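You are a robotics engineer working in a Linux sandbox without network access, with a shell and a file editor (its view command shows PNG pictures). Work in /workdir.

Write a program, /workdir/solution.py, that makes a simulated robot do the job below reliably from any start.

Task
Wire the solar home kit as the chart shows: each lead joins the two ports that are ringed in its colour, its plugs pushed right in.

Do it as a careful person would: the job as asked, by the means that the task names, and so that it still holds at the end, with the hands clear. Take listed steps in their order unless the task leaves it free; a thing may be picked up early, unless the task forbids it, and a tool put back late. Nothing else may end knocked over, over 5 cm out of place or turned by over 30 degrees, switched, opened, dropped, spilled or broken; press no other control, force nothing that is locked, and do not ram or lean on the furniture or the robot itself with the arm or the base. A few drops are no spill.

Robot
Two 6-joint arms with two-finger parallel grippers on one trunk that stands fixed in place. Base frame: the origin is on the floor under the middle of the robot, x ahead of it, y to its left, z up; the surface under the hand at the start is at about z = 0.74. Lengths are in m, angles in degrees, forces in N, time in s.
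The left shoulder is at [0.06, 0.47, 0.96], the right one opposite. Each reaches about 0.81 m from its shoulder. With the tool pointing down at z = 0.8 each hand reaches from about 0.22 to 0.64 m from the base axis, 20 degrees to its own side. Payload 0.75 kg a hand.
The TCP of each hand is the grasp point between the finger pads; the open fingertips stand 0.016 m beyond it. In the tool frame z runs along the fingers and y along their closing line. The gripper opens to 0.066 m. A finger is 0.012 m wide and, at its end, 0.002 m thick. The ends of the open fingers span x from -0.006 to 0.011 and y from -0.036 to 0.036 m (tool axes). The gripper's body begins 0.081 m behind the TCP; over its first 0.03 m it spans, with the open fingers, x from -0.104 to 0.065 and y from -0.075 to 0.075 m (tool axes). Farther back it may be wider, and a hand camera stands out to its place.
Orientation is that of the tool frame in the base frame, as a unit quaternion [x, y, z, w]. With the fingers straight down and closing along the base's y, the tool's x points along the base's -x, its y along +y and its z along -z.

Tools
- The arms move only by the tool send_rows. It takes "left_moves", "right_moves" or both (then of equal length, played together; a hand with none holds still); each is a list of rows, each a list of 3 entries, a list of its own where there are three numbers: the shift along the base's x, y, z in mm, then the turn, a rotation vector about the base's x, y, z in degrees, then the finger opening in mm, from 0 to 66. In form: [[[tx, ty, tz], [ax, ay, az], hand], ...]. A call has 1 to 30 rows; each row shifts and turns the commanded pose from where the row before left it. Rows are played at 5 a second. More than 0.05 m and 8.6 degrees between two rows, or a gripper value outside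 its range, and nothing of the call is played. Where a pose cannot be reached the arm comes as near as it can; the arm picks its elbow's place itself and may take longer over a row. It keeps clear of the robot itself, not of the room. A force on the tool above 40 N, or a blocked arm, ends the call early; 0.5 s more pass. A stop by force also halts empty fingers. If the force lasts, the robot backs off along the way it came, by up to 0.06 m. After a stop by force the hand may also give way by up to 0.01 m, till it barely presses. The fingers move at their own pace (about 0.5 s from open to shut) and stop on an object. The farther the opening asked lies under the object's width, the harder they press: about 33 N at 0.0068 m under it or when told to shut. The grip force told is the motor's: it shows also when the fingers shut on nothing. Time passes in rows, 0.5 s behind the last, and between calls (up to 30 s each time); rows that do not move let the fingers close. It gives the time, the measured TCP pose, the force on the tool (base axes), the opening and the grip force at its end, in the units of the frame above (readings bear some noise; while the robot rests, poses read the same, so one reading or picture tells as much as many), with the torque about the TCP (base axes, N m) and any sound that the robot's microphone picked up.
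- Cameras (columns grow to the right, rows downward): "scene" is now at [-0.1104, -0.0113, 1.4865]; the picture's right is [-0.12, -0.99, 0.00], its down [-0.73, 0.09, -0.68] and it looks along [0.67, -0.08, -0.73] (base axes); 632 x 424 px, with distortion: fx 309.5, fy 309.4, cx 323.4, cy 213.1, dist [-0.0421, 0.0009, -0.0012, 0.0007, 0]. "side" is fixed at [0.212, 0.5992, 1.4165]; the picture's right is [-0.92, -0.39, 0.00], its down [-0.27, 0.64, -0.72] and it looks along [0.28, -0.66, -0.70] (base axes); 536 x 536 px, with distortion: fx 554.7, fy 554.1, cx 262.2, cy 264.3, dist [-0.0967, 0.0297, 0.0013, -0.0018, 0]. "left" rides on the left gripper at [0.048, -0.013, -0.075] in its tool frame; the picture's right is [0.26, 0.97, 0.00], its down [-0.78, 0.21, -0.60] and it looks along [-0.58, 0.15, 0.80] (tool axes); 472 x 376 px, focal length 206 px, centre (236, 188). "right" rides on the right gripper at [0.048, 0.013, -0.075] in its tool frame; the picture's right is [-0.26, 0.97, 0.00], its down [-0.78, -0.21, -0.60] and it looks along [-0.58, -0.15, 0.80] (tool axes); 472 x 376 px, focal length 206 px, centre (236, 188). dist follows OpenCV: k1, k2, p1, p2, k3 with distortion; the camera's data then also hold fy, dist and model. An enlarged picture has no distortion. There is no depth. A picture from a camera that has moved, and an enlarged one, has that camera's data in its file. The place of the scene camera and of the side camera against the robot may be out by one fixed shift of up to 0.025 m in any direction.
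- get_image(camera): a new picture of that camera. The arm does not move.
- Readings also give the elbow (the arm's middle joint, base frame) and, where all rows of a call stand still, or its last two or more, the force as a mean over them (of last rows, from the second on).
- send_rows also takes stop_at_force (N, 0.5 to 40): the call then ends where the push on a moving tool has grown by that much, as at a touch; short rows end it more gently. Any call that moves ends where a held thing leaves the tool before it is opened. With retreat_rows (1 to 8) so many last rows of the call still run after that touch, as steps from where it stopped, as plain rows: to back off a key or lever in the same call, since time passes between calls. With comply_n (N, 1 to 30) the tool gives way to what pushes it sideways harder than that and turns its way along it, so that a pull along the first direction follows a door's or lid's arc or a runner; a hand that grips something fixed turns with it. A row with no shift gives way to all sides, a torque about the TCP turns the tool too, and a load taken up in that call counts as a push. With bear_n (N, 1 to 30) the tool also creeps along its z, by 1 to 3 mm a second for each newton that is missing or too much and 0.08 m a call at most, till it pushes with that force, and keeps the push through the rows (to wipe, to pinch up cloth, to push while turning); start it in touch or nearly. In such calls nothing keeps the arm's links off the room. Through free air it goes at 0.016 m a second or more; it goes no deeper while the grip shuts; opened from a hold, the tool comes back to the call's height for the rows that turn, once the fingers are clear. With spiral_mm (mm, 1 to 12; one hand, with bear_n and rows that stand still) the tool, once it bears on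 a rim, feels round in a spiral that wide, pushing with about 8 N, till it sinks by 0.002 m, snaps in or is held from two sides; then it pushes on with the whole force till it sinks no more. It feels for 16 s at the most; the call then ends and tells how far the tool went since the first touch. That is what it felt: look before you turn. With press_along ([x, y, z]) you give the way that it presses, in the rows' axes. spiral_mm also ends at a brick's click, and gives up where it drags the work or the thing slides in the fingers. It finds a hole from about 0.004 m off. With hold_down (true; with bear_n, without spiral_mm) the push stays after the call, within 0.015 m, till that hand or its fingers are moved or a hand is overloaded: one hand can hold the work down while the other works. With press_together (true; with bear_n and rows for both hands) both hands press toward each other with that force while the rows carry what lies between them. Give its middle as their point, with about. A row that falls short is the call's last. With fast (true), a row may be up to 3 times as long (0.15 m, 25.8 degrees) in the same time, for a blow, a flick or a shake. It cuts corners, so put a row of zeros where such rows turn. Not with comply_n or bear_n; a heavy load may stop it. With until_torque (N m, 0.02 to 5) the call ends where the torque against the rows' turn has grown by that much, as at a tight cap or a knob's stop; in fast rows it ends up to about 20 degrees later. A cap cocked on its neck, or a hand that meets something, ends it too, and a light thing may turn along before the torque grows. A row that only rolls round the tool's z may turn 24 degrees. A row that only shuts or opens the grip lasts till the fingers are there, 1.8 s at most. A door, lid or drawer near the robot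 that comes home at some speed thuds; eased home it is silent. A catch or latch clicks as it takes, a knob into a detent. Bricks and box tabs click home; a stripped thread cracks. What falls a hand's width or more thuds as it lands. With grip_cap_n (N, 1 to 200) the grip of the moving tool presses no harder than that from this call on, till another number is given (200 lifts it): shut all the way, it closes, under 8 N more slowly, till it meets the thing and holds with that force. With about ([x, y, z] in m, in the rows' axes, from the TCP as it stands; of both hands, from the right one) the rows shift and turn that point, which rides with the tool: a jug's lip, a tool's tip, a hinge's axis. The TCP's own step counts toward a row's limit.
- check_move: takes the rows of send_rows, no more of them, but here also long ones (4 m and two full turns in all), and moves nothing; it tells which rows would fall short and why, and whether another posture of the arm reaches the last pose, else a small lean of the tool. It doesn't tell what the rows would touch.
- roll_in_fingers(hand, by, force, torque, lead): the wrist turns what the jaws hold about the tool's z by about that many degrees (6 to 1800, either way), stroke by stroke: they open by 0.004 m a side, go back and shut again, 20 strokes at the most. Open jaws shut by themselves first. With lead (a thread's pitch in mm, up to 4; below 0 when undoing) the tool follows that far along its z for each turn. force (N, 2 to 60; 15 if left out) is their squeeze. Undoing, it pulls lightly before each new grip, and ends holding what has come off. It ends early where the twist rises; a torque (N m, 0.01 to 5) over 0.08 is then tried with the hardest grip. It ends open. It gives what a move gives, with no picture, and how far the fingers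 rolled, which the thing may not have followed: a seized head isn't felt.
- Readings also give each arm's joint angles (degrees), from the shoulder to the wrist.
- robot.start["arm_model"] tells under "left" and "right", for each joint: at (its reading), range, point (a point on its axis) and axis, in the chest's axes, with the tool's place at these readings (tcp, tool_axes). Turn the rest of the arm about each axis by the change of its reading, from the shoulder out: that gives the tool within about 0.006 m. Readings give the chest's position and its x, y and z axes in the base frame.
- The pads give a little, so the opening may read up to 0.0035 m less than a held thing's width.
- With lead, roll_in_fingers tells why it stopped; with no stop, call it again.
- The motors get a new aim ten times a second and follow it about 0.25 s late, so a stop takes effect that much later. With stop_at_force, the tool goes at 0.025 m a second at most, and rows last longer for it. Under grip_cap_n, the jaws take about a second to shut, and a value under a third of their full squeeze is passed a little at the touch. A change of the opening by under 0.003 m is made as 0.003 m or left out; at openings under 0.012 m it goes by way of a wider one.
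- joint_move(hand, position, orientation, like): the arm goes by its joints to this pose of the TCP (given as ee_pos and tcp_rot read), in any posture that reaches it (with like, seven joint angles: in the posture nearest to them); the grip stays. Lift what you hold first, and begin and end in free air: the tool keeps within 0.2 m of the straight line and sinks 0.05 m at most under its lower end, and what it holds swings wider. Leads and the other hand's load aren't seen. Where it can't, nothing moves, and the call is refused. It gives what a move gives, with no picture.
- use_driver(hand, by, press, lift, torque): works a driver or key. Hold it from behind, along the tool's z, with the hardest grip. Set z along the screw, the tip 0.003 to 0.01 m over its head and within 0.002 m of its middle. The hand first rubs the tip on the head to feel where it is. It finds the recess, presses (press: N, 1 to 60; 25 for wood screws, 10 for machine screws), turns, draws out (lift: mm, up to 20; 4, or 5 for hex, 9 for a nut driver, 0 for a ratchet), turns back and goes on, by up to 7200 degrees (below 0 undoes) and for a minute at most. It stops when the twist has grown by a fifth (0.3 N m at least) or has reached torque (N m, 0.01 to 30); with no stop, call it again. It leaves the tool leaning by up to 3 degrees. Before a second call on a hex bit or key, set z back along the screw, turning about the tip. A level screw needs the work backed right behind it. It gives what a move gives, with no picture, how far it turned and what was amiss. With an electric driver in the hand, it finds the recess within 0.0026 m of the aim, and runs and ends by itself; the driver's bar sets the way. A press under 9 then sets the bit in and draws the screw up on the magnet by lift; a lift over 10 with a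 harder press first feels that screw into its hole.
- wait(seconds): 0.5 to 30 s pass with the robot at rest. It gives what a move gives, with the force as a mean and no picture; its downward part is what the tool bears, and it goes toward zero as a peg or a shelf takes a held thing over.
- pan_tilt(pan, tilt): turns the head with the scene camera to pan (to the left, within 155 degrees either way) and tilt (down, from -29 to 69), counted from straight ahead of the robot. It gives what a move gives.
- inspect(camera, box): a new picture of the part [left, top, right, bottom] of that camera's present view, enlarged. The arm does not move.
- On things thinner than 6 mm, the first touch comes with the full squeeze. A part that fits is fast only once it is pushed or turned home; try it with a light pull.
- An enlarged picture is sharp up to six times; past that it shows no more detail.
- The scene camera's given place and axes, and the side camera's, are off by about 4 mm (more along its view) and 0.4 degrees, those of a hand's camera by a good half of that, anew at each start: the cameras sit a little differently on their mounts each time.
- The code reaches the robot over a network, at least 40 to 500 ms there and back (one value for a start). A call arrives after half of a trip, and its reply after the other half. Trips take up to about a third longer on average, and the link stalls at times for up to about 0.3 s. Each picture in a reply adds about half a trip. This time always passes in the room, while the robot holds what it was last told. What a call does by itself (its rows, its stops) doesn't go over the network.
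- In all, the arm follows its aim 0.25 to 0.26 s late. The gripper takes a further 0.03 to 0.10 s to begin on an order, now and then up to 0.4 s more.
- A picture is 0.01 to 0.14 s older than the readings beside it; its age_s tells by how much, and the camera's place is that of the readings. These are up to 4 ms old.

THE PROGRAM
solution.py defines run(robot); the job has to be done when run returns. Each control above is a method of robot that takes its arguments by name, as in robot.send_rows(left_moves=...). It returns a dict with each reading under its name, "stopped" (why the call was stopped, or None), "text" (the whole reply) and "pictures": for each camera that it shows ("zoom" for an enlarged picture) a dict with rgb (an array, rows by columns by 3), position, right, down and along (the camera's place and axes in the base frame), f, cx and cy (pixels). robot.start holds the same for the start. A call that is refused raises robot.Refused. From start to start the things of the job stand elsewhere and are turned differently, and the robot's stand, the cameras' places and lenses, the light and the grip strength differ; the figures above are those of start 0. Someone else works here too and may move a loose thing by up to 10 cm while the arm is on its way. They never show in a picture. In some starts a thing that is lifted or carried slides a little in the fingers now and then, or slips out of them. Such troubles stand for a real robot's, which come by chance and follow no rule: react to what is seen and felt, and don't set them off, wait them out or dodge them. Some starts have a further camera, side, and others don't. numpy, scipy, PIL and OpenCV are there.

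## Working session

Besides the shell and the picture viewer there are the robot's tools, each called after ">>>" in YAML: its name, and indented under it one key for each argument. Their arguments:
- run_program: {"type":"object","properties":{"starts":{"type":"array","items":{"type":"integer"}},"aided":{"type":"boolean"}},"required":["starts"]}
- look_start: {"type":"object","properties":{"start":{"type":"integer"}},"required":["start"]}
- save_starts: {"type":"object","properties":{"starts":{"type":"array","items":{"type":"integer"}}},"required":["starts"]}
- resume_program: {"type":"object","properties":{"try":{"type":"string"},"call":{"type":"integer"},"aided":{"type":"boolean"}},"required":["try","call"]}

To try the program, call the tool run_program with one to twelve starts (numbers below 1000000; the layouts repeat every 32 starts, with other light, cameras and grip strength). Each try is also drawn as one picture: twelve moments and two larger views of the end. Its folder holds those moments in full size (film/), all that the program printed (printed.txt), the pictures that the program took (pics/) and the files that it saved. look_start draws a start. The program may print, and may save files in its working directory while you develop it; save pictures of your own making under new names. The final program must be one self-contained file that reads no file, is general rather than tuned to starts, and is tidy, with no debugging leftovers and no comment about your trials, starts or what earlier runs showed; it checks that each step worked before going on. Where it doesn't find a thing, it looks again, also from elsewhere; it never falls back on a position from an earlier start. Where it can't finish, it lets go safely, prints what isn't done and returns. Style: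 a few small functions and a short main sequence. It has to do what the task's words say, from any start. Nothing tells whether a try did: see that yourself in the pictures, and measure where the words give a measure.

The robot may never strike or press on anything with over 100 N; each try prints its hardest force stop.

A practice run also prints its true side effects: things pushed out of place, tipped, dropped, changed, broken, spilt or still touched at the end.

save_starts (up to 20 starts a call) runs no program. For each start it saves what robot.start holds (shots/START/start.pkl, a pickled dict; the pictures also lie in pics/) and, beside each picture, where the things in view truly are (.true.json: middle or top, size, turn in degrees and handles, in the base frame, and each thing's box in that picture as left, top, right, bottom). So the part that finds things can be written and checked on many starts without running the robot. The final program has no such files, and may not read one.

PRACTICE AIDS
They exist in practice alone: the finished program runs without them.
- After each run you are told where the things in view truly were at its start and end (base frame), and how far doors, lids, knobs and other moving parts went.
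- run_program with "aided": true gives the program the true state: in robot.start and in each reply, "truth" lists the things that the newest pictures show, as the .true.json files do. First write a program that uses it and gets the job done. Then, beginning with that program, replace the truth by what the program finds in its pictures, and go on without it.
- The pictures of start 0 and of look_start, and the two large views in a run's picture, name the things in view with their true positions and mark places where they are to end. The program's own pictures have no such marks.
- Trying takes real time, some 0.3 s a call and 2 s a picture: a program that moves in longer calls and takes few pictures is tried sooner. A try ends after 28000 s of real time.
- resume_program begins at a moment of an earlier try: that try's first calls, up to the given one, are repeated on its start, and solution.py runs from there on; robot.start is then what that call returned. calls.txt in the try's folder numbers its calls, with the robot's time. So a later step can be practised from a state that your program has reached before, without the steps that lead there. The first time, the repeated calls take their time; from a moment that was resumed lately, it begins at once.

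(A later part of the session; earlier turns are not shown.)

```bash
cd /workdir && cat arm.py
```

```text
from core import *


# ---------------------------------------------------------------- arms

JOINTS = [0, 1, 3, 4, 5, 6]
LOWEST = np.array([-168, -98, 22, -168, 14, -168])
HIGHEST = np.array([168, 66, 170, 168, 118, 168])
PLAY = np.array([0.11, 0.85, 0.3, 0.12, 0.12, 0.1])
STIFFNESS = np.array([70, 260, 350, 58, 122, 16])
MOST_LAG = 4.5
# An aim that lies more than 0.08 m from the tool is given up by the robot.
STRETCH = 0.074
BENT = np.array([50, 30, 70, 0, 80, 0])
TIP = frame((1 * MM, 0, 16 * MM))
CUBE = np.array(list(product(range(-12, 13), repeat=3)))


class Trouble(Exception):
    """A step has not worked."""


def pointing(tilt):
    """The fingers' orientation when they point down and, by tilt, along x."""
    return frame(pitch=180 - tilt)


class Hand:
    """One arm. Its poses are those of the point between the fingertips, in the scene camera's world."""

    def __init__(self, robot, side):
        model, chest = robot.start["arm_model"][side], np.array(robot.start["chest position"])
        self.robot, self.side, self.reply = robot, side, robot.start
        self.outward = 1 if side == "left" else -1
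        self.zero = np.array(model["at"])[JOINTS]
        self.pivots, self.axes = np.array(model["point"])[JOINTS] + chest, unit(np.array(model["axis"])[JOINTS])
        self.home = frame(model["tcp"] + chest)
        self.home[:3, :3] = Rotation.from_matrix(np.transpose(model["tool_axes"])).as_matrix()
        self.errors, self.lag, self.drift = np.zeros(9), np.zeros(6), np.zeros(6)
        self.aim, self.opening = self.joints, 66
        self.lens = robot.start["pictures"][side]
        self.mount = inv(self.tip(self.joints)) @ camera_pose(self.lens)

    def read(self, name):
        return self.reply[f"{self.side}_{name}"]

    @property
    def joints(self):
        return np.array(self.read("joint angles"))[JOINTS]

    @property
    def pose(self):
        return self.tip(self.joints)

    def chain(self, joints):
        """The tool's pose by the arm's model, with the pivots and axes of the joints."""
        pose, pivots, axes = np.eye(4), [], []
        for pivot, axis, angle in zip(self.pivots, self.axes, np.radians(joints - self.zero)):
            pivots.append(apply(pose, pivot))
            axes.append(pose[:3, :3] @ axis)
            turn = screw(np.r_[0, 0, 0, axis * angle])
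            turn[:3, 3] = pivot - apply(turn, pivot)
            pose = pose @ turn
        return pose @ self.home, np.array(pivots), np.array(axes)

    def tip(self, joints):
        pose = self.chain(joints + self.errors[:6])[0] @ TIP
        pose[:3, 3] += self.errors[6:] * MM
        return pose

    def solve(self, goal, joints=BENT):
        """The joint angles that reach the goal within their limits, or None."""
        tool = frame(-self.errors[6:] * MM) @ goal @ inv(TIP)
        joints = joints + self.errors[:6]
        for _ in range(40):
            pose, pivots, axes = self.chain(joints)
            miss = gap(pose, tool)
            if abs(miss).max() < 1e-5:
                joints = joints - self.errors[:6]
                if joints[4] < 0:
                    joints = joints * [1, 1, 1, 1, -1, 1] + [0, 0, 0, 180, -2 * self.errors[4], 180]
                joints = (joints + 180) % 360 - 180
                return joints if ((LOWEST < joints) & (joints < HIGHEST)).all() else None
            slopes = np.c_[np.cross(axes, pose[:3, 3] - pivots), axes]
            step = np.degrees(np.linalg.solve(slopes @ slopes.T + 1e-6 * np.eye(6), slopes @ miss))
            joints = joints + step * min(1, 30 / abs(step).max())
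        return None

    def reaches(self, goal):
        return self.solve(goal) is not None

    def nearest(self, goal):
        """The joint angles that reach the goal or, at the joints' limits, miss it by 5 mm or 15 degrees at most."""
        if self.reaches(goal):
            return self.solve(goal)
        allowed = np.repeat([5 * MM, np.radians(15)], 3)
        fit = least_squares(lambda joints: gap(self.tip(joints), goal) / allowed,
                            np.clip(self.joints, LOWEST + 1, HIGHEST - 1), bounds=(LOWEST, HIGHEST))
        log("NB nearest", fmt(fit.fun * allowed))
        if norm(fit.fun) > 1:
            raise Trouble(f"the {self.side} hand does not reach its goal")
        return fit.x

    def route(self, goal, stride):
        """Joint angles along a straight line to the goal, the turn being shared out evenly over the joints."""
        start, end = self.joints, self.nearest(goal)
        line = self.pose[:3, 3], goal[:3, 3]
        count = int(max(norm(line[1] - line[0]) / stride, norm(end - start) / 8)) + 1
        for share in np.arange(1, count + 1) / count:
            even = start + share * (end - start)
            pose = self.tip(even)
            pose[:3, 3] = line[0] + share * (line[1] - line[0])
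            straight = self.solve(pose, even)
            yield straight if straight is not None and abs(straight - even).max() < 40 else even

    def send(self, aims, **options):
        rows = []
        for aim in aims:
            step = gap(self.chain(self.aim)[0], self.chain(aim)[0])
            parts = int(max(norm(step[:3]) / 0.045, np.degrees(norm(step[3:])) / 8)) + 1
            rows += [[list(step[:3] / MM / parts), list(np.degrees(step[3:]) / parts), self.opening]] * parts
            self.aim = aim
        for first in range(0, len(rows), 30):
            self.reply = self.robot.send_rows(**{f"{self.side}_moves": rows[first:first + 30]}, **options)
            if self.reply["stopped"]:
                log("STOP", self.reply["stopped"])
                self.aim = self.joints
                return False
        return True

    def move(self, goal, stride=0.03):
        """Goes to the goal, leading each joint by its lag and by its friction in the way that it turns."""
        aims, before = [], self.joints
        for joints in self.route(goal, stride):
            self.drift = np.where(abs(joints - before) > 0.04, np.sign(joints - before), self.drift)
            aims.append(joints + self.lag + self.drift * PLAY)
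            before = joints
        self.follow(aims + aims[-1:])
        self.lag = self.aim - self.joints - self.drift * PLAY
        log("    lag", self.side[0], self.lag)

    def follow(self, aims):
        """Sends the aims and makes sure that the arm has gone with them."""
        if not self.send(aims):
            raise Trouble(self.reply["stopped"])
        if abs(self.aim - self.joints).max() > MOST_LAG:
            log("NB lag", self.aim - self.joints, self.read("contact_force"))
            self.relax()
            raise Trouble(f"something holds the {self.side} hand back")

    def slopes(self, point):
        """The shift and turn at that point for one degree of each joint."""
        _, pivots, axes = self.chain(self.joints + self.errors[:6])
        return np.radians(np.c_[np.cross(axes, point - self.errors[6:] * MM - pivots), axes])

    def nudge(self, point, shift):
        """Shifts that point a little, allowing for friction. The aim keeps its turn: small turns come out coarse."""
        before, slopes, best = self.joints, self.slopes(point), shift
        for size in (1.5 * MM, 0.15 * MM):
            orders = best + size * CUBE
            pulls = self.aim + orders @ inv(slopes)[:3] - self.lag - before
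            turns = pulls - np.clip(pulls, -PLAY, PLAY)
            k = np.argmin(norm(turns @ slopes[:, :3] - shift, axis=1) + 0.04 * norm(orders - shift, axis=1))
            best = orders[k]
        self.follow([self.aim + best @ inv(slopes)[:3]] * 2)
        self.drift = np.sign(np.where(abs(self.joints - before) > 0.15, self.joints - before, turns[k]))
        self.lag = np.where(self.drift, self.aim - self.joints - self.drift * PLAY, self.lag)
        log("    nudge want", shift * 1e3, "cmd", best * 1e3, "miss", ((self.joints - before) @ slopes[:, :3] - shift) * 1e3, "dq", np.round(turns[k], 1), self.joints - before)

    def press(self, aim, point, force):
        """Leads the soft joints so far beyond the aim that the hand pushes with that force at that point.

        Where that would be too far, the force is slanted toward the way in which the arm is stiff.
        """
        give = np.degrees(np.degrees(self.slopes(point)[:, :3])) / STIFFNESS[:, None]
        for slant in sorted(np.arange(-0.6, 0.61, 0.03), key=abs):
            led = aim + give @ (force + np.cross([0, 0, slant], force))
            if distance(self.chain(led)[0], self.chain(self.joints)[0]) < STRETCH:
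                log("    slant", round(slant, 2))
                return self.send([led] * 2)
        return False

    def relax(self):
        """Stops pressing on whatever the hand touches. The new aim is given outright, not as a step from the old."""
        aim, self.drift = self.joints + self.lag, np.zeros(6)
        tool = self.chain(aim)[0]
        try:
            self.reply = self.robot.joint_move(hand=self.side, position=list(tool[:3, 3]), like=self.read("joint angles"),
                                               orientation=list(Rotation.from_matrix(tool[:3, :3]).as_quat()))
            self.aim = self.joints if self.reply["stopped"] else aim
            log("    relaxed", self.read("contact_force"), self.aim - self.joints, self.reply["stopped"])
        except self.robot.Refused as refusal:
            log("NB refused", refusal)
            self.send([aim] * 2)

    def grip(self, opening):
        self.opening = opening
        self.send([self.aim] * 3)

    def look(self, point, radius):
        """An enlarged view of all that lies within radius of the point."""
        camera = self.pose @ self.mount
        return View(enlarge(self.robot, self.side, self.lens, apply(inv(camera), point), radius), camera)


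def park(hand):
    hand.move(frame((0.22, 0.52 * hand.outward, 1.0)) @ pointing(0), 0.04)


def enlarge(robot, camera, lens, point, radius):
    """An enlarged picture round a point that is given in the camera's own axes."""
    size = np.array(lens["rgb"].shape[1::-1])
    half = size / 2 * np.clip(2 * radius * lens["f"] / point[2] / size[1], 1 / 6, 1)
    middle = np.clip(point[:2] / point[2] * lens["f"] + [lens["cx"], lens["cy"]], half, size - half)
    box = [round(edge) for edge in np.r_[middle - half, middle + half]]
    return robot.inspect(camera=camera, box=box)["pictures"]["zoom"]


def find_fingers(hand):
    """Measures where the camera sits against the fingertips."""
    tip, outline = hand.pose, finger_outline(hand.read("opening"))
    view = hand.look(tip[:3, 3], 0.032)
    found = view.search(outline, [tip], view.across(tip, 9 * MM, 0.7 * MM), MM)[0]
    found, seen = view.fit(outline, found, (3, 3, 3, 0.3, 0.3, 0.3), prior=tip)
    note(view, "fingers", seen=seen, at=unscrew(inv(tip) @ found))
    return seen, inv(found) @ view.pose


def sight_box(hand, box):
    """The pose of the hand's camera, as the power box's rings tell it, or None."""
    view, outline = hand.look(box[:3, 3], 0.11), ring_outline(BOX_PLACES)
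    found = view.search(ring_outline({"blue": 0}), [box], view.across(box, 0.06, 2 * MM))[0]
    ray = unit(found[:3, 3] - view.pose[:3, 3])
    rolled = [found @ screw(np.r_[0, 0, 0, ray @ found[:3, :3] * roll]) for roll in np.radians(np.arange(-9, 10, 1.5))]
    found = view.search(outline, rolled, np.arange(-0.04, 0.04, 4 * MM)[:, None] * ray)[0]
    found, seen = view.fit(outline, found, (30, 30, 30, 10, 10, 10), (3, 3, 2, 2, 1.5, 1, 0.7))
    note(view, "box", seen=seen, at=gap(box, found))
    return box @ inv(found) @ view.pose if seen > 0.55 else None


def calibrate(hand, box):
    """Finds the camera's mount and the errors of the joints' readings from views of the power box."""
    sightings, mounts = [], []

    def misses(errors):
        hand.errors = errors
        gaps = np.array([gap(hand.tip(joints), camera @ inv(hand.mount)) for joints, camera in sightings])
        return np.r_[np.ravel(gaps * np.repeat([1 / MM, 170], 3)), errors * np.repeat([0.5, 0.1, 0.5], [6, 2, 1])]

    hand.opening = 44
    for yaw, tilt, lean in ((15, 35, 10), (40, 40, 0), (-30, 45, 10), (10, 20, 20), (-10, 55, 15), (0, 30, -15),
                            (50, 20, 15), (25, 50, 25), (60, 45, -10)):
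        goal = box @ frame((-0.02, 0, 0), -yaw * hand.outward, 0, lean * hand.outward) @ pointing(tilt) @ frame((0, 0, -0.12))
        if len(sightings) < 5 and hand.reaches(goal):
            hand.move(goal)
            mounts += [find_fingers(hand)]
            hand.mount = max(mounts, key=lambda mount: mount[0])[1]
            camera = sight_box(hand, box)
            if camera is not None:
                sightings.append((hand.joints, camera))
                hand.errors = least_squares(misses, hand.errors, loss="soft_l1", f_scale=2).x
    log("errors", hand.errors, abs(misses(hand.errors)[:-9]).max())
    park(hand)
    if len(sightings) < 3:
        raise Trouble(f"the {hand.side} hand's camera does not see the power box")
```

```bash
cd /workdir && sed -n 1,300p job.py
```

```text
from core import *
from arm import *


# ---------------------------------------------------------------- the scene

# Blocks behind each device's port, in mm: front, back, half width, height.
BLOCKS = {"box": [(0, 60, 89, 61), (95, 300, 900, 400)],
          "yellow": [(0, 65, 54, 66), (25, 65, 54, 90)],
          "red": [(0, 50, 47, 64)],
          "blue": [(0, 50, 27, 58), (6, 42, 17, 97)],
          "green": [(0, 50, 27, 58), (6, 42, 17, 97)],
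          "white": [(0, 50, 29, 58)]}
PLUG_BLOCKS = [(-28, 0, 7, 37), (-55, -28, 2, 33)]
DECK_X, DECK_Z = 0.16, 0.9
# In the power box's frame: the bounds of the free table top, and places well within them.
TABLE_FRONT, TABLE_SIDES = -0.245, (-0.36, 0.52)
PLACES = np.array(list(product(range(-195, -100, 15), range(-300, 470, 15), [(LYING_Z - PORT_Z) / MM]))) * MM
ELBOW_ROOM = np.array(list(product(range(-24, 26), range(-14, 15), [0]))) * MM


def photograph(robot):
    """A sharp picture of the whole table top from the head."""
    lens = robot.get_image(camera="scene")["pictures"]["scene"]
    middle = apply(inv(camera_pose(lens)), np.array([0.4, 0, TABLE]))
    step = np.array(lens["rgb"].shape[1::-1]) / 1450 * middle[2]
    tiles = [enlarge(robot, "scene", lens, middle + np.r_[step * [i, j] * 0.96, 0], step[1] / 2)
             for i in (-1, 0, 1) for j in (-0.5, 0.5)]
    picture = stitch(tiles)
    return View(picture, camera_pose(picture))


class Kit:
    """The kit as the head camera sees it. A port goes by (colour, 1 for left or -1 for right); its x points inward."""

    def __init__(self, robot, pan):
        self.robot, self.hands, self.history, self.failures = robot, [], [], []
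        robot.pan_tilt(pan=pan, tilt=52)
        view = photograph(robot)
        rings = {colour: find_rings(view, colour) for colour in COLOURS}
        if any(len(pair) < 2 for pair in rings.values()):
            raise Trouble("not all the ports are seen")
        middle = min(rings["blue"], key=lambda blue: min(distance(blue, red) for red in rings["red"]))
        box, seen = view.fit(ring_outline(BOX_PLACES), middle, (30, 30, 30, 0.4, 0.4, 10), (3, 3, 2, 1.5, 1, 0.7, 0.5))
        if seen < 0.5:
            raise Trouble("the power box is not seen")
        view.pose = self.camera = raised(view.pose, PORT_Z - box[2, 3])
        self.box = frame(np.r_[box[:2, 3], PORT_Z], heading(box))
        self.ports, self.devices = {}, {"box": self.box}
        for colour in COLOURS:
            inner = self.box @ frame((0, BOX_PLACES[colour], 0))
            outer = self.devices[colour] = max(find_rings(view, colour), key=lambda ring: distance(ring, inner))
            self.ports[colour, 1], self.ports[colour, -1] = sorted((inner, outer), key=lambda port: -port[1, 3])
        self.inserted, self.deepest, self.loose, self.others = {}, {}, {}, {}
        self.seated, self.pinned, self.clearance = set(), set(COLOURS), None
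        log("box", self.box[:3, 3] * 1e3)

    def survey(self):
        """Looks which ports have their plugs right in, and how the other plugs and the cords lie."""
        view = photograph(self.robot)
        view.pose = self.camera
        found = {key: find_inserted(view, key[0], port) for key, port in self.ports.items()}
        self.inserted = {key: plug for key, plug in found.items() if plug is not None}
        depths = {key: BODY / 2 - distance(plug, self.ports[key]) for key, plug in self.inserted.items()}
        self.deepest = {key: max(depth, self.deepest.get(key, -MM)) for key, depth in depths.items()}
        self.seated = {key for key, depth in depths.items() if depth > self.deepest[key] - 1.1 * MM}
        self.trace_cords(view)
        self.loose = {colour: [] for colour in COLOURS}
        log("in", *["%s%d:%.1f" % (k[0][0], k[1], (inv(self.ports[k]) @ p)[0, 3] * 1e3 + 14) for k, p in self.inserted.items()])
        self.spot_plugs(view)
        note(view, "scene")

    def trace_cords(self, view):
        """Maps the cords. A loose lead that touches a plugged one is pinned, unless it has just been laid there."""
        cords = {colour: find_cord(view, colour, self.in_front) for colour in COLOURS}
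        self.others = {colour: sum(cords.values()) > cords[colour] for colour in COLOURS}
        plugged = np.any([cords[colour] & bool(self.anchors(colour)) for colour in COLOURS], 0)
        self.clearance = cv2.distanceTransform(np.uint8(~plugged), cv2.DIST_L2, 3) * MM
        laid = set(self.history[-1:]) - self.pinned
        self.pinned = {colour for colour in set(COLOURS) - laid
                       if not self.anchors(colour) and np.sum(self.clearance[cords[colour]] < 6 * MM) > 8}
        log("pinned", *self.pinned)

    def spot_plugs(self, view):
        """Adds the likeliest loose plugs in the view, up to two plugs of a colour."""
        for colour, plugs in self.loose.items():
            known = [plug for key, plug in self.inserted.items() if key[0] == colour]
            found = find_plugs(view, colour, self.in_front) if len(known + plugs) < 2 else ()
            for _, plug in sorted(found, key=lambda pair: 0.3 * len(self.failed_at(pair[1])) - pair[0]):
                rays = [unit(other[:3, 3] - view.pose[:3, 3]) for other in known + plugs]
                if len(rays) < 2 and all(norm(np.cross(plug[:3, 3] - view.pose[:3, 3], ray)) > 0.015 for ray in rays):
                    plugs.append(plug)
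        log("loose", *["%s:%d,%d,%d,c%.1f" % (c[0], p[0, 3] * 1e3, p[1, 3] * 1e3, heading(p), self.clutter(c, p)) for c, l in self.loose.items() for p in l])

    def failed_at(self, plug):
        """The jobs that have failed on a plug that lay like this one."""
        return [job for job in self.failures if distance(job.plug @ NOSE, plug @ NOSE) < 0.015]

    def in_front(self, points):
        """Which points lie on the table, in front of the devices."""
        before = np.all([apply(inv(device), points)[..., 0] < -3 * MM for device in self.devices.values()], 0)
        x, y, _ = np.moveaxis(apply(inv(self.box), points), -1, 0)
        return (before | (x < -0.1)) & (x > TABLE_FRONT) & (TABLE_SIDES[0] < y) & (y < TABLE_SIDES[1])

    def room(self, points):
        """How far each point is from the devices, the seated plugs, the chart and the robot's deck."""
        distances = [norm(np.maximum(points[..., ::2] - [DECK_X, DECK_Z], 0), axis=-1)]
        things = [(self.devices[name], blocks) for name, blocks in BLOCKS.items()]
        for pose, blocks in things + [(self.ports[key], PLUG_BLOCKS) for key in self.seated]:
            x, y, _ = np.moveaxis(apply(inv(pose), points), -1, 0)
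            for front, back, half, height in np.multiply(blocks, MM):
                beyond = np.array([np.maximum(front - x, x - back), abs(y) - half, points[..., 2] - TABLE - height])
                distances.append(norm(np.maximum(beyond, 0), axis=0) + np.minimum(beyond.max(0), 0))
        return np.min(distances, 0)

    def clutter(self, colour, plug):
        """How much other leads are in the way at that plug; a cord across it counts about 4."""
        return 50 * read_plan(self.others[colour], apply(plug, ELBOW_ROOM)).mean()

    def anchors(self, colour):
        return [port for key, port in self.ports.items() if key[0] == colour and key in self.inserted]

    def undone(self, colours=COLOURS):
        return [key for key in self.ports if key[0] in colours and key not in self.seated]


def look_about(kit):
    """Looks with the hands' cameras for the plugs that the head camera has missed."""
    for hand in kit.hands:
        for y in (0.3, 0.08):
            spot = np.array([kit.box[0, 3] - 0.13, y * hand.outward, TABLE])
            hand.move(frame(spot + [-0.12, 0, 0.18]) @ pointing(0), 0.04)
            kit.spot_plugs(hand.look(spot, 0.14))
        park(hand)


# ---------------------------------------------------------------- planning

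# A job takes a plug to its port or, for a stage, to a spot on the table. Without a port it pulls the lead free.
# The fingers are tilted along the plug and lean across it.
Job = namedtuple("Job", "cost colour plug hand tilt lean key staged end_lean spot", defaults=(None, True, 0, None))
# A plug is first drawn back: out of its port, or from under a cord that lies across its pin.
DRAWN = frame((-0.022, 0, 0.002))
# A straight lead, in the frame of one of its plugs.
TRAIL = np.linspace(0, -0.36, 25)[:, None] * [1, 0, 0]


def hand_points(opening):
    """Points on the fingers, the rail, the camera and the housing, in the fingertips' frame."""
    rows = [(5 + 0.33 * up, opening / 2 + min(2 + 0.47 * up, 25), up) for up in (0, 10, 20, 30, 45, 60, 80)]
    fingers = [(x * i, y * j, -up) for x, y, up in rows for i in (-1, 1) for j in (-1, 0, 1)]
    rail = product((-25, 25), np.linspace(-75, 75, 7), (-97, -127))
    camera = product((40, 65), (-25, 25), (-80, -105))
    housing = product((-104, -60, 30), (-25, 25), (-115, -165))
    return np.array([*fingers, *rail, *camera, *housing]) * MM


def grasp(tilt, lean=0):
    """The fingertips' pose in the frame of a plug."""
    return frame((2 * MM, 0, -3 * MM), roll=lean) @ pointing(tilt)


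def ajar(colour):
    """The opening that leaves a little room on either side of a plug, in mm."""
    return WIDTH[colour] / MM + 9


def strain(kit, hand, colour, poses):
    """How near these poses bring the arm to its limits and the hand to other things; infinite if too near."""
    room = kit.room(np.array([apply(pose, hand_points(ajar(colour))) for pose in poses])).min()
    if room < 2 * MM:
        return np.inf
    joints = [BENT]
    for pose in poses:
        joints.append(hand.solve(pose, joints[-1]))
        if joints[-1] is None:
            return np.inf
    slack = np.minimum(joints[1:] - LOWEST, HIGHEST - joints[1:]).min()
    return max(0, 10 - slack) / 3 + max(0, 10 - room / MM) / 4


def best_lean(most, cost):
    best = (np.inf, 0)
    for lean in sorted(range(-most, most + 1, 8), key=abs):
        if abs(lean) / 8 < best[0]:
            best = min(best, (abs(lean) / 8 + cost(lean), lean))
    return best


def ways_to_take(kit, colour, plug):
    def at_plug(lean):
        hold, drawn = level(plug) @ grasp(tilt, lean), level(plug) @ DRAWN @ grasp(tilt, lean)
        return strain(kit, hand, colour, [hold, hold @ frame((0, 0, -0.05)), drawn, raised(drawn, 0.05)])

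    for tilt, hand in product((20, 30, 40, 10, 0, -15, -30), kit.hands):
        cost, lean = best_lean(24, at_plug)
        cost += abs(tilt - 24) / 10 + kit.clutter(colour, plug)
        cost += sum(2 + 2 * (job.tilt == tilt) for job in kit.failed_at(plug))
        if cost < np.inf:
            yield Job(cost, colour, plug, hand, tilt, lean)


def twists(job, goal):
    """Whether the wrist goes the long way round to bring the plug there, which would twist the cord."""
    ends = [job.hand.solve(level(job.plug) @ grasp(job.tilt, job.lean)), job.hand.solve(goal @ grasp(job.tilt))]
    turns = [joints[0] - joints[3] * np.cos(np.radians(joints[4])) - joints[5] for joints in ends if joints is not None]
    return np.ptp(turns) > 190


def to_port(kit, job, key):
    """The job, ending at that port."""
    def at_port(lean):
        hold = port @ frame((-BODY / 2, 0, 0), roll=lean) @ grasp(job.tilt)
        poses = [hold, hold @ frame((0, 0, -0.04)), frame(port[:3, :3] @ [-0.05, 0, 0.03]) @ hold]
        return strain(kit, job.hand, job.colour, poses)

    port = kit.ports[key]
    cost, lean = best_lean(0 if job.colour == "white" else 24, at_port) if job.tilt > 0 else (np.inf, 0)
    cost += 10 * twists(job, port @ frame(roll=lean))
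    return job._replace(cost=job.cost + cost, key=key, staged=False, end_lean=lean)


def other_end(kit, job):
    """Where the cord of that plug leads to."""
    ends = [apply(port, np.array([-0.05, 0, 0])) for port in kit.anchors(job.colour)]
    ends += [plug[:3, 3] for plug in kit.loose[job.colour] if plug is not job.plug]
    return (ends + [apply(job.plug, TRAIL[-1])])[0]


def beginning(kit, job, key):
    """What it costs to begin a lead with that plug and port. Each plug belongs on its own side; the cord should trail."""
    if kit.anchors(job.colour):
        return 0
    astray = (job.plug[1, 3] - other_end(kit, job)[1]) * key[1] < -0.05
    backward = max(0, -apply(inv(job.plug), kit.ports[key][:3, 3])[0])
    return 30 * backward + 20 * astray + 20 * (job.colour in kit.pinned)


def jobs_for(kit, colour):
    """All ways to get on with that lead."""
    takes = [take for plug in kit.loose[colour] for take in ways_to_take(kit, colour, plug)]
    if colour in kit.pinned:
        for take in takes:
            rightward = take.plug[1, 3] < other_end(kit, take)[1]
            yield take._replace(cost=take.cost + 20 * rightward + 8 * (take.hand.side == "right"))
    for key in kit.undone([colour]):
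        if key in kit.inserted:
            yield from (to_port(kit, take, key) for take in ways_to_take(kit, colour, kit.inserted[key]))
            continue
        for take in takes:
            cost = take.cost + beginning(kit, take, key)
            yield to_port(kit, take._replace(cost=cost), key)
            yield take._replace(cost=cost + 7, key=key)


def pointing_away(start, place):
    """The level pose at that place that points away from start."""
    return frame(place, np.degrees(np.arctan2(*(place - start)[1::-1])))


def pulling_spots(kit, job):
    """Spots to pull the plug to so that its lead comes out from under the plugged cords, with their costs."""
    end = other_end(kit, job)
    for place in apply(kit.box, PLACES):
        spot, gain = pointing_away(end, place), norm(place - end) - norm(job.plug[:3, 3] - end)
        if gain > 0.04 and kit.room(apply(spot, TRAIL)).min() > 0.015:
            nearness = np.maximum(0, 0.05 - read_plan(kit.clearance, apply(spot, TRAIL))).sum()
            clutter = kit.clutter(job.colour, spot) + kit.clutter(job.colour, spot @ frame(TRAIL[-2]))
            yield 120 * nearness + clutter / 2 + 20 * norm(place - job.plug[:3, 3]), spot


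def parking_spots(kit, job):
    """Spots to lay the plug down between the arms, clear of other leads, its cord trailing, with their costs."""
    end, reach = other_end(kit, job), 0.25 if kit.anchors(job.colour) else 0.6
    for place, swerve in product(apply(kit.box, PLACES), (0, -45, 45)):
        way = norm(place - job.plug[:3, 3])
        if 0.1 < norm(place - end) < reach and way > 0.04:
            spot = pointing_away(end, place) @ frame(yaw=swerve)
            yield kit.clutter(job.colour, spot) + 10 * abs(place[1]) + 3 * way + abs(swerve) / 45, spot


def leads_on(kit, key, spot):
    """Whether a hand can take a plug from that spot to that port."""
    return any(to_port(kit, take, key).cost < 5 + kit.clutter(key[0], spot) for take in ways_to_take(kit, key[0], spot))


def with_spot(kit, job):
    """The job with the best spot that its hand can serve, if it needs one, or None."""
    def handy(spot):
        hold = spot @ frame(roll=job.end_lean) @ grasp(job.tilt)
        return strain(kit, job.hand, job.colour, [hold, raised(hold, 0.05)]) < 3 and not twists(job, spot)

    if not job.staged:
        return job
    spots = sorted((parking_spots if job.key else pulling_spots)(kit, job), key=lambda pair: pair[0])
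    for spot in islice(filter(handy, (spot for _, spot in spots)), 40):
        if not job.key or leads_on(kit, job.key, spot):
            log("  spot", (inv(kit.box) @ spot)[:2, 3] * 1e3, round(heading(spot)))
            return job._replace(spot=spot)
    return None
```

```bash
cd /workdir && sed -n 300,570p job.py; cat dev.py; cat summ.py
```

```text
    return None


def first_feasible(kit, jobs):
    return next(filter(None, (with_spot(kit, job) for job in jobs)), None)


def choose(kit):
    """The next job: a lead that is begun comes first, then those for the right side, nearest to the devices first."""
    def rank(colour):
        begun = kit.anchors(colour) or kit.history[-1:] == [colour]
        depth = np.mean([kit.box[0, 3] - plug[0, 3] for plug in kit.loose[colour]] or 1)
        setbacks = kit.history.count(colour) // 7 + [job.colour for job in kit.failures].count(colour) // 3
        return (0 if begun else depth + 0.2 * (kit.devices[colour][1, 3] > kit.box[1, 3])) + 0.2 * setbacks

    colours = sorted((colour for colour in COLOURS if kit.history.count(colour) < 12), key=rank)
    jobs = (job for colour in colours for job in sorted(jobs_for(kit, colour), key=lambda job: job.cost))
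    return first_feasible(kit, (job for job in jobs if job.cost < 40))


# ---------------------------------------------------------------- handling

class Load:
    """A plug in the fingers."""

    def __init__(self, hand, colour, held):
        self.hand, self.colour, self.held = hand, colour, held

    @property
    def on_side(self):
        return self.hand.read("opening") < WIDTH[self.colour] - 1.65 * MM

    @property
    def pose(self):
        return self.hand.pose @ self.held

    def move(self, goal, stride):
        self.hand.move(goal @ inv(self.held), stride)

    def sight(self):
        """Looks how the plug sits in the fingers. Gives the view."""
        guess, outline = self.pose, plug_outline(self.colour, self.on_side)
        view = self.hand.look(apply(guess, np.array([0.012, 0, 0])), 0.036)
        pitched = [guess @ frame(pitch=pitch) for pitch in range(-18, 19, 3)]
        found, score = view.search(outline, pitched, grid(7 * MM, 0.7 * MM)[:, [0, 2, 1]] @ guess[:3, :3].T, 0.7 * MM)
        sigma = (3, 0.5, 1.5, 4 if self.colour == "white" else 0.5, 5, 1)
        kept, slid = [view.fit(outline, start, sigma, (1.5, 1, 0.7, 0.5, 0.5), guess) for start in (guess, found)]
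        found, seen = slid if slid[1] > kept[1] + 0.03 else kept
        note(view, "held", score=score, seen=seen, at=unscrew(inv(guess) @ found))
        if seen < 0.4:
            raise Trouble(f"the {self.colour} plug is not seen in the fingers")
        self.held = inv(self.hand.pose) @ found
        return view


def sight_plug(hand, colour, guess, reach):
    """The pose of a plug that is not held, as the hand's camera sees it. Its cord may keep it rolled or tipped."""
    def best_fit(yaw):
        fits = [view.fit(outline, start @ frame((0, 0, 0), yaw, pitch, roll), (10, 10, 5, 10, 10, 10))
                for pitch, roll in product((0, 20, -20), (0, 90, 45, -45))]
        return max(fits, key=lambda fit: fit[1] - 0.1 * abs(fit[0][2, 0]))

    view, outline = hand.look(guess[:3, 3], reach + 0.03), plug_outline(colour)
    start = view.search(outline, [level(guess) @ frame(yaw=yaw) for yaw in range(-16, 17, 4)], grid(reach, 1.2 * MM))[0]
    (_, reversed_seen), (found, seen) = best_fit(180), best_fit(0)
    note(view, "plug", rev=reversed_seen, seen=seen, at=unscrew(inv(level(guess)) @ found), z=found[2, 3] * 1e3)
    if seen < max(0.48, reversed_seen - 0.02):
        raise Trouble(f"the {colour} plug does not lie as it seemed to")
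    return found


def sight_port(view, colour, guess, reach):
    outline = ring_outline({colour: 0})
    found, score = view.search(outline, [guess], view.across(guess, reach, 0.7 * MM), MM)
    found, seen = view.fit(outline, found, (3, 3, 3, 0.01, 0.2, 0.2), (1.5, 1, 0.7, 0.5), guess)
    note(view, "port", score=score, seen=seen, at=unscrew(inv(guess) @ found))
    return found if seen > 0.2 else guess


def close_in(job):
    """Brings the open fingers over the plug by sight. Gives the plug's pose."""
    hand, plug, hold = job.hand, job.plug, grasp(job.tilt, job.lean)
    hand.opening = ajar(job.colour) + 11
    hover = level(plug) @ hold @ frame((0, 0, -0.05))
    for height in (0.07, 0.035):
        if hand.reaches(raised(hover, height)):
            hand.move(raised(hover, height), 0.04)
            break
    for back, reach in ((0.05, 0.015), (0.027, 0.004), (0.015, 0.004)):
        hand.move(level(plug) @ hold @ frame((0, 0, -back)))
        plug = sight_plug(hand, job.colour, plug, reach)
        hand.opening = ajar(job.colour)
    return plug


def pick(job, crowded):
    """Takes the plug and lifts it. If a cord comes between the fingers too, they grip again higher up."""
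    hand, plug = job.hand, close_in(job)
    if crowded:
        hand.grip(ajar(job.colour) - 5 + abs(job.lean) / 12)
    for rise in (0, 2.5, 4.5):
        hold = raised(level(plug) @ grasp(job.tilt, job.lean), (rise + abs(job.lean) / 8) * MM)
        hand.move(hold, 0.006)
        log("  down", fmt(unscrew(inv(hold) @ hand.pose)), hand.read("contact_force"))
        if distance(hand.pose, hold) > 7 * MM:
            raise Trouble(f"something keeps the fingers off the {job.colour} plug")
        if distance(hand.pose, hold) > 1.5 * MM:
            hand.nudge(hand.pose[:3, 3], gap(hand.pose, hold)[:3])
            log("  down", fmt(unscrew(inv(hold) @ hand.pose)), hand.read("contact_force"))
        hand.grip(0)
        log("  shut", hand.read("opening"), hand.read("grasp_force"))
        if hand.read("opening") < WIDTH[job.colour] + 1.3 * MM:
            break
        hand.grip(ajar(job.colour))
    if not HEIGHT - 2 * MM < hand.read("opening") < WIDTH[job.colour] + 1.3 * MM:
        hand.grip(ajar(job.colour))
        raise Trouble(f"the fingers have not closed on the {job.colour} plug alone")
    x, _, z = (inv(hand.pose) @ plug)[:3, 3]
    load = Load(hand, job.colour, frame((x, 0, z)) @ inv(pointing(job.tilt)))
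    load.move(load.pose @ DRAWN, 0.006)
    load.move(raised(load.pose, 0.05), 0.02)
    load.sight()
    return load


def line_up(load, port, lean, gaps):
    """Brings the pin in front of the hole by sight. Gives the port's pose."""
    for away in gaps:
        goal, nose = port @ frame((-away * MM, 0, 0), roll=lean), load.pose @ NOSE
        if away > 12 or norm(gap(nose, goal)[3:]) > np.radians(3):
            load.move(goal @ inv(NOSE), 0.01)
        else:
            load.hand.nudge(nose[:3, 3], gap(nose, goal)[:3])
        port = sight_port(load.sight(), load.colour, port, 0.006 if away > 10 else 0.002)
        miss = unscrew(inv(port @ frame(roll=lean)) @ load.pose @ NOSE)
        log("  gap", away, fmt(miss))
        if away < 3 and norm(miss[1:3]) < 0.8 * MM and norm(miss[3:]) < np.radians(3):
            break
    if norm(miss[1:3]) > 2.5 * MM:
        raise Trouble(f"the {load.colour} plug does not line up with its port")
    return port


def push(load, port):
    """Pushes along the port's axis, harder and harder, while the hand is kept on it. True when the plug snaps in."""
    hand, nose = load.hand, load.held @ NOSE
    pin = (hand.pose @ nose)[:3, 3]
    hand.nudge(pin, apply(port, np.array([2.5 * MM, 0, 0])) - pin)
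    log("  push", 0, fmt(unscrew(inv(port) @ hand.pose @ nose)), hand.read("contact_force"), False)
    lead, snapped = hand.aim - hand.joints, False
    for force in range(3, 33, 3):
        depth = (inv(port) @ hand.pose @ nose)[0, 3]
        here, ahead = [hand.solve(port @ frame((depth + step, 0, 0)) @ inv(nose), hand.joints) for step in (0, MM / 2)]
        if ahead is None or here is None or (force > 12 and depth < (force - 9) / 4 * MM) or depth > PIN + 4 * MM:
            break
        lead += 0.6 * (here - hand.joints)
        going = hand.press(ahead + lead, (hand.pose @ nose)[:3, 3], port[:3, 0] * force)
        snapped = "snap" in hand.reply["text"]
        log("  push", force, fmt(unscrew(inv(port) @ hand.pose @ nose)), hand.read("contact_force"), snapped)
        if snapped or not going:
            break
    hand.relax()
    return snapped or "snap" in hand.reply["text"]


def plug_in(load, port, lean):
    load.move(port @ frame((-0.064, 0, 0.03), roll=lean), 0.02)
    load.sight()
    for first in ((24, 14), (13,), (13,)):
        port = line_up(load, port, lean, first + (8, 4.5, 2.5, 2, 2, 2))
        if push(load, port @ frame(roll=lean)):
            return
    raise Trouble(f"the {load.colour} plug does not go in")


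def carry(kit, job):
    """Does the job; but a USB plug that is held on its side is only laid down so that it falls flat."""
    load = pick(job, kit.clutter(job.colour, job.plug) > 6)
    if job.colour == "white" and load.on_side and job.key:
        log("NB not flat", job.hand.read("opening"))
        job = first_feasible(kit, [job._replace(staged=True, end_lean=lean) for lean in (40, -40)])
        if job is None:
            raise Trouble("there is no room to turn the white plug flat")
    if job.staged:
        for height in (0.05, 3 * MM):
            load.move(raised(job.spot, height) @ frame(roll=job.end_lean), 0.015)
    else:
        kit.deepest.pop(job.key, None)
        plug_in(load, kit.ports[job.key], job.end_lean)


def put_down(kit, hand):
    """Takes what is still held away from the devices and down to the table."""
    hand.relax()
    if hand.opening == 0 and hand.read("opening") > 8 * MM and hand.pose[2, 3] > TABLE + 0.015:
        pose, nearest = hand.pose, min(kit.ports.values(), key=lambda port: distance(port, hand.pose))
        if distance(nearest, pose) < 0.07:
            pose = frame(-0.05 * nearest[:3, 0]) @ pose
            hand.move(pose, 0.005)
        hand.move(raised(pose, TABLE + 8 * MM - pose[2, 3]), 0.01)


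def let_go(hand, opening):
    """Opens the fingers and draws them back along their own line."""
    if hand.pose[2, 3] < TABLE + 0.12:
        hand.grip(opening)
        for _ in range(2):
            hand.move(hand.pose @ frame((0, 0, -0.02)), 0.01)


def leave(hand):
    """Rises clear of the kit and parks."""
    for back in (0.02, 0.05, 0.1):
        clear = frame((-back, 0, TABLE + 0.14 - hand.pose[2, 3])) @ hand.pose
        if hand.pose[2, 3] < TABLE + 0.12 and hand.reaches(clear):
            hand.move(clear)
    park(hand)


def attempt(robot, step, *arguments):
    """Gives what the step gives, or True, and None if it meets with trouble."""
    try:
        return step(*arguments) or True
    except (Trouble, robot.Refused) as trouble:
        log("TROUBLE", step.__name__, trouble)
        print(trouble)
        return None


def perform(kit, job):
    """Does one job and lets go."""
    log("JOB", job.colour, job.hand.side, job.tilt, job.lean, "pull" if job.key is None else "%s %d %d" % ("spot" if job.staged else "port", (inv(kit.box) @ kit.ports[job.key])[1, 3] * 1e3, job.end_lean), "c%.1f" % job.cost)
    kit.history.append(job.colour)
    if not attempt(kit.robot, carry, kit, job):
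        kit.failures.append(job)
        attempt(kit.robot, put_down, kit, job.hand)
    attempt(kit.robot, let_go, job.hand, ajar(job.colour))


def wire(kit):
    """Does job after job, each from a fresh look, for as long as there is one and the hands get clear."""
    while all(any(attempt(kit.robot, leave, hand) for _ in range(4)) for hand in kit.hands):
        kit.survey()
        job = choose(kit)
        if kit.undone() and not job and attempt(kit.robot, look_about, kit):
            job = choose(kit)
        if not job or len(kit.failures) > 20:
            return
        perform(kit, job)
    print("Not done: a hand does not get clear of the kit.")


def run(robot):
    hands = [Hand(robot, side) for side in ("left", "right")]
    for hand in hands:
        attempt(robot, park, hand)
    kit = next(filter(None, (attempt(robot, Kit, robot, pan) for pan in (0, 12, -12, 0))), None)
    if kit is None:
        print("Not done: the ports were not found, so no lead is plugged in.")
        return
    kit.hands = [hand for hand in hands if any(attempt(robot, calibrate, hand, kit.box) for _ in range(2))]
    wire(kit)
    for colour, side in kit.undone():
        print(f"Not done: the {'left' if side > 0 else 'right'} {colour} port has no plug right in.")
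import cv2,numpy as np,pickle,os
np.set_printoptions(precision=1,suppress=True,linewidth=200)
N=[0]; VIEWS=[]
def fmt(x):
    if isinstance(x,np.ndarray) and x.shape==(6,) and abs(x[:3]).max()<.5: return str(np.round(x*[1e3,1e3,1e3,57.3,57.3,57.3],1))
    if isinstance(x,(float,np.floating)): return '%.2f'%x
    return str(x)
def log(*a):
    with open('dev.txt','a') as f: print(*a,file=f)
def note(view,tag,**k):
    from dbg import draw
    N[0]+=1; name='%03d_%s'%(N[0],tag.replace(' ','_'))
    log(name,*['%s=%s'%(a,fmt(b)) for a,b in k.items()])
    os.makedirs('n',exist_ok=True)
    cv2.imwrite('n/%s.jpg'%name,draw(view) if hasattr(view,'last') and tag!='scene' else view.rgb[...,::-1])
    if tag=='scene': pickle.dump(dict(rgb=cv2.imencode('.jpg',view.rgb,[1,97])[1],f=view.f,cx=view.centre[0]+.5,cy=view.centre[1]+.5,pose=view.pose),open('n/%s.pkl'%name,'wb'))
    if tag!='scene': pickle.dump(dict(rgb=view.rgb,f=view.f,cx=view.centre[0]+.5,cy=view.centre[1]+.5,pose=view.pose,k=k,last=getattr(view,'last',[None])[0]),open('n/%s.pkl'%name,'wb'))
import sys,re
for d in sys.argv[1:]:
    print('==',d); cur=None
    def out():
        if cur: print(cur['job'],'| plug',cur['plug'],'dn',cur['dn'],'op',cur['op'],'| piv',cur['piv'],'held',min(cur['hs'] or [0]),'port',min(cur['ps'] or [0]),'gaps',cur['gaps'],cur['last'],'| push',cur['push'],*cur['x'])
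    for l in open(d+'/dev.txt'):
        l=l.rstrip()
        if l.startswith('JOB'):
            out(); cur=dict(job=l[4:].replace("'",'').replace('(','').replace(')','').replace(',',''),plug=[],dn=0,op='',piv=0,hs=[],ps=[],gaps=0,last='',push=[],x=[])
        elif l.startswith('errors'): print(l)
        elif cur is None: continue
        elif '_plug ' in l: cur['plug'].append(float(re.search(r'seen=(\S+)',l)[1]))
        elif '_held ' in l:
            cur['hs'].append(float(re.search(r'seen=(\S+)',l)[1]))
            if not cur['push']: cur['piv']=round(cur['piv']+float(re.search(r'at=\[(.*?)\]',l)[1].split()[4]),1)
        elif '_port ' in l: cur['ps'].append(float(re.search(r'seen=(\S+)',l)[1]))
        elif l.startswith('  down'): cur['dn']+=1
        elif l.startswith('  shut'): cur['op']=l.split()[1]
        elif l.startswith('  gap'): cur['gaps']+=1; cur['last']=','.join(re.search(r'\[(.*?)\]',l)[1].split()[1:3])
        elif l.startswith('  push'):
            w=l.split(); e='%s:%s%s'%(w[1],re.search(r'\[(.*?)\]',l)[1].split()[0],'!' if l.endswith('True') else '')
            if w[1]=='0': cur['push'].append(e)
            else: cur['push'][-1]=e
        elif l.startswith(('TROUBLE','STOP','NB')): cur['x'].append(l[:90])
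    out()
```

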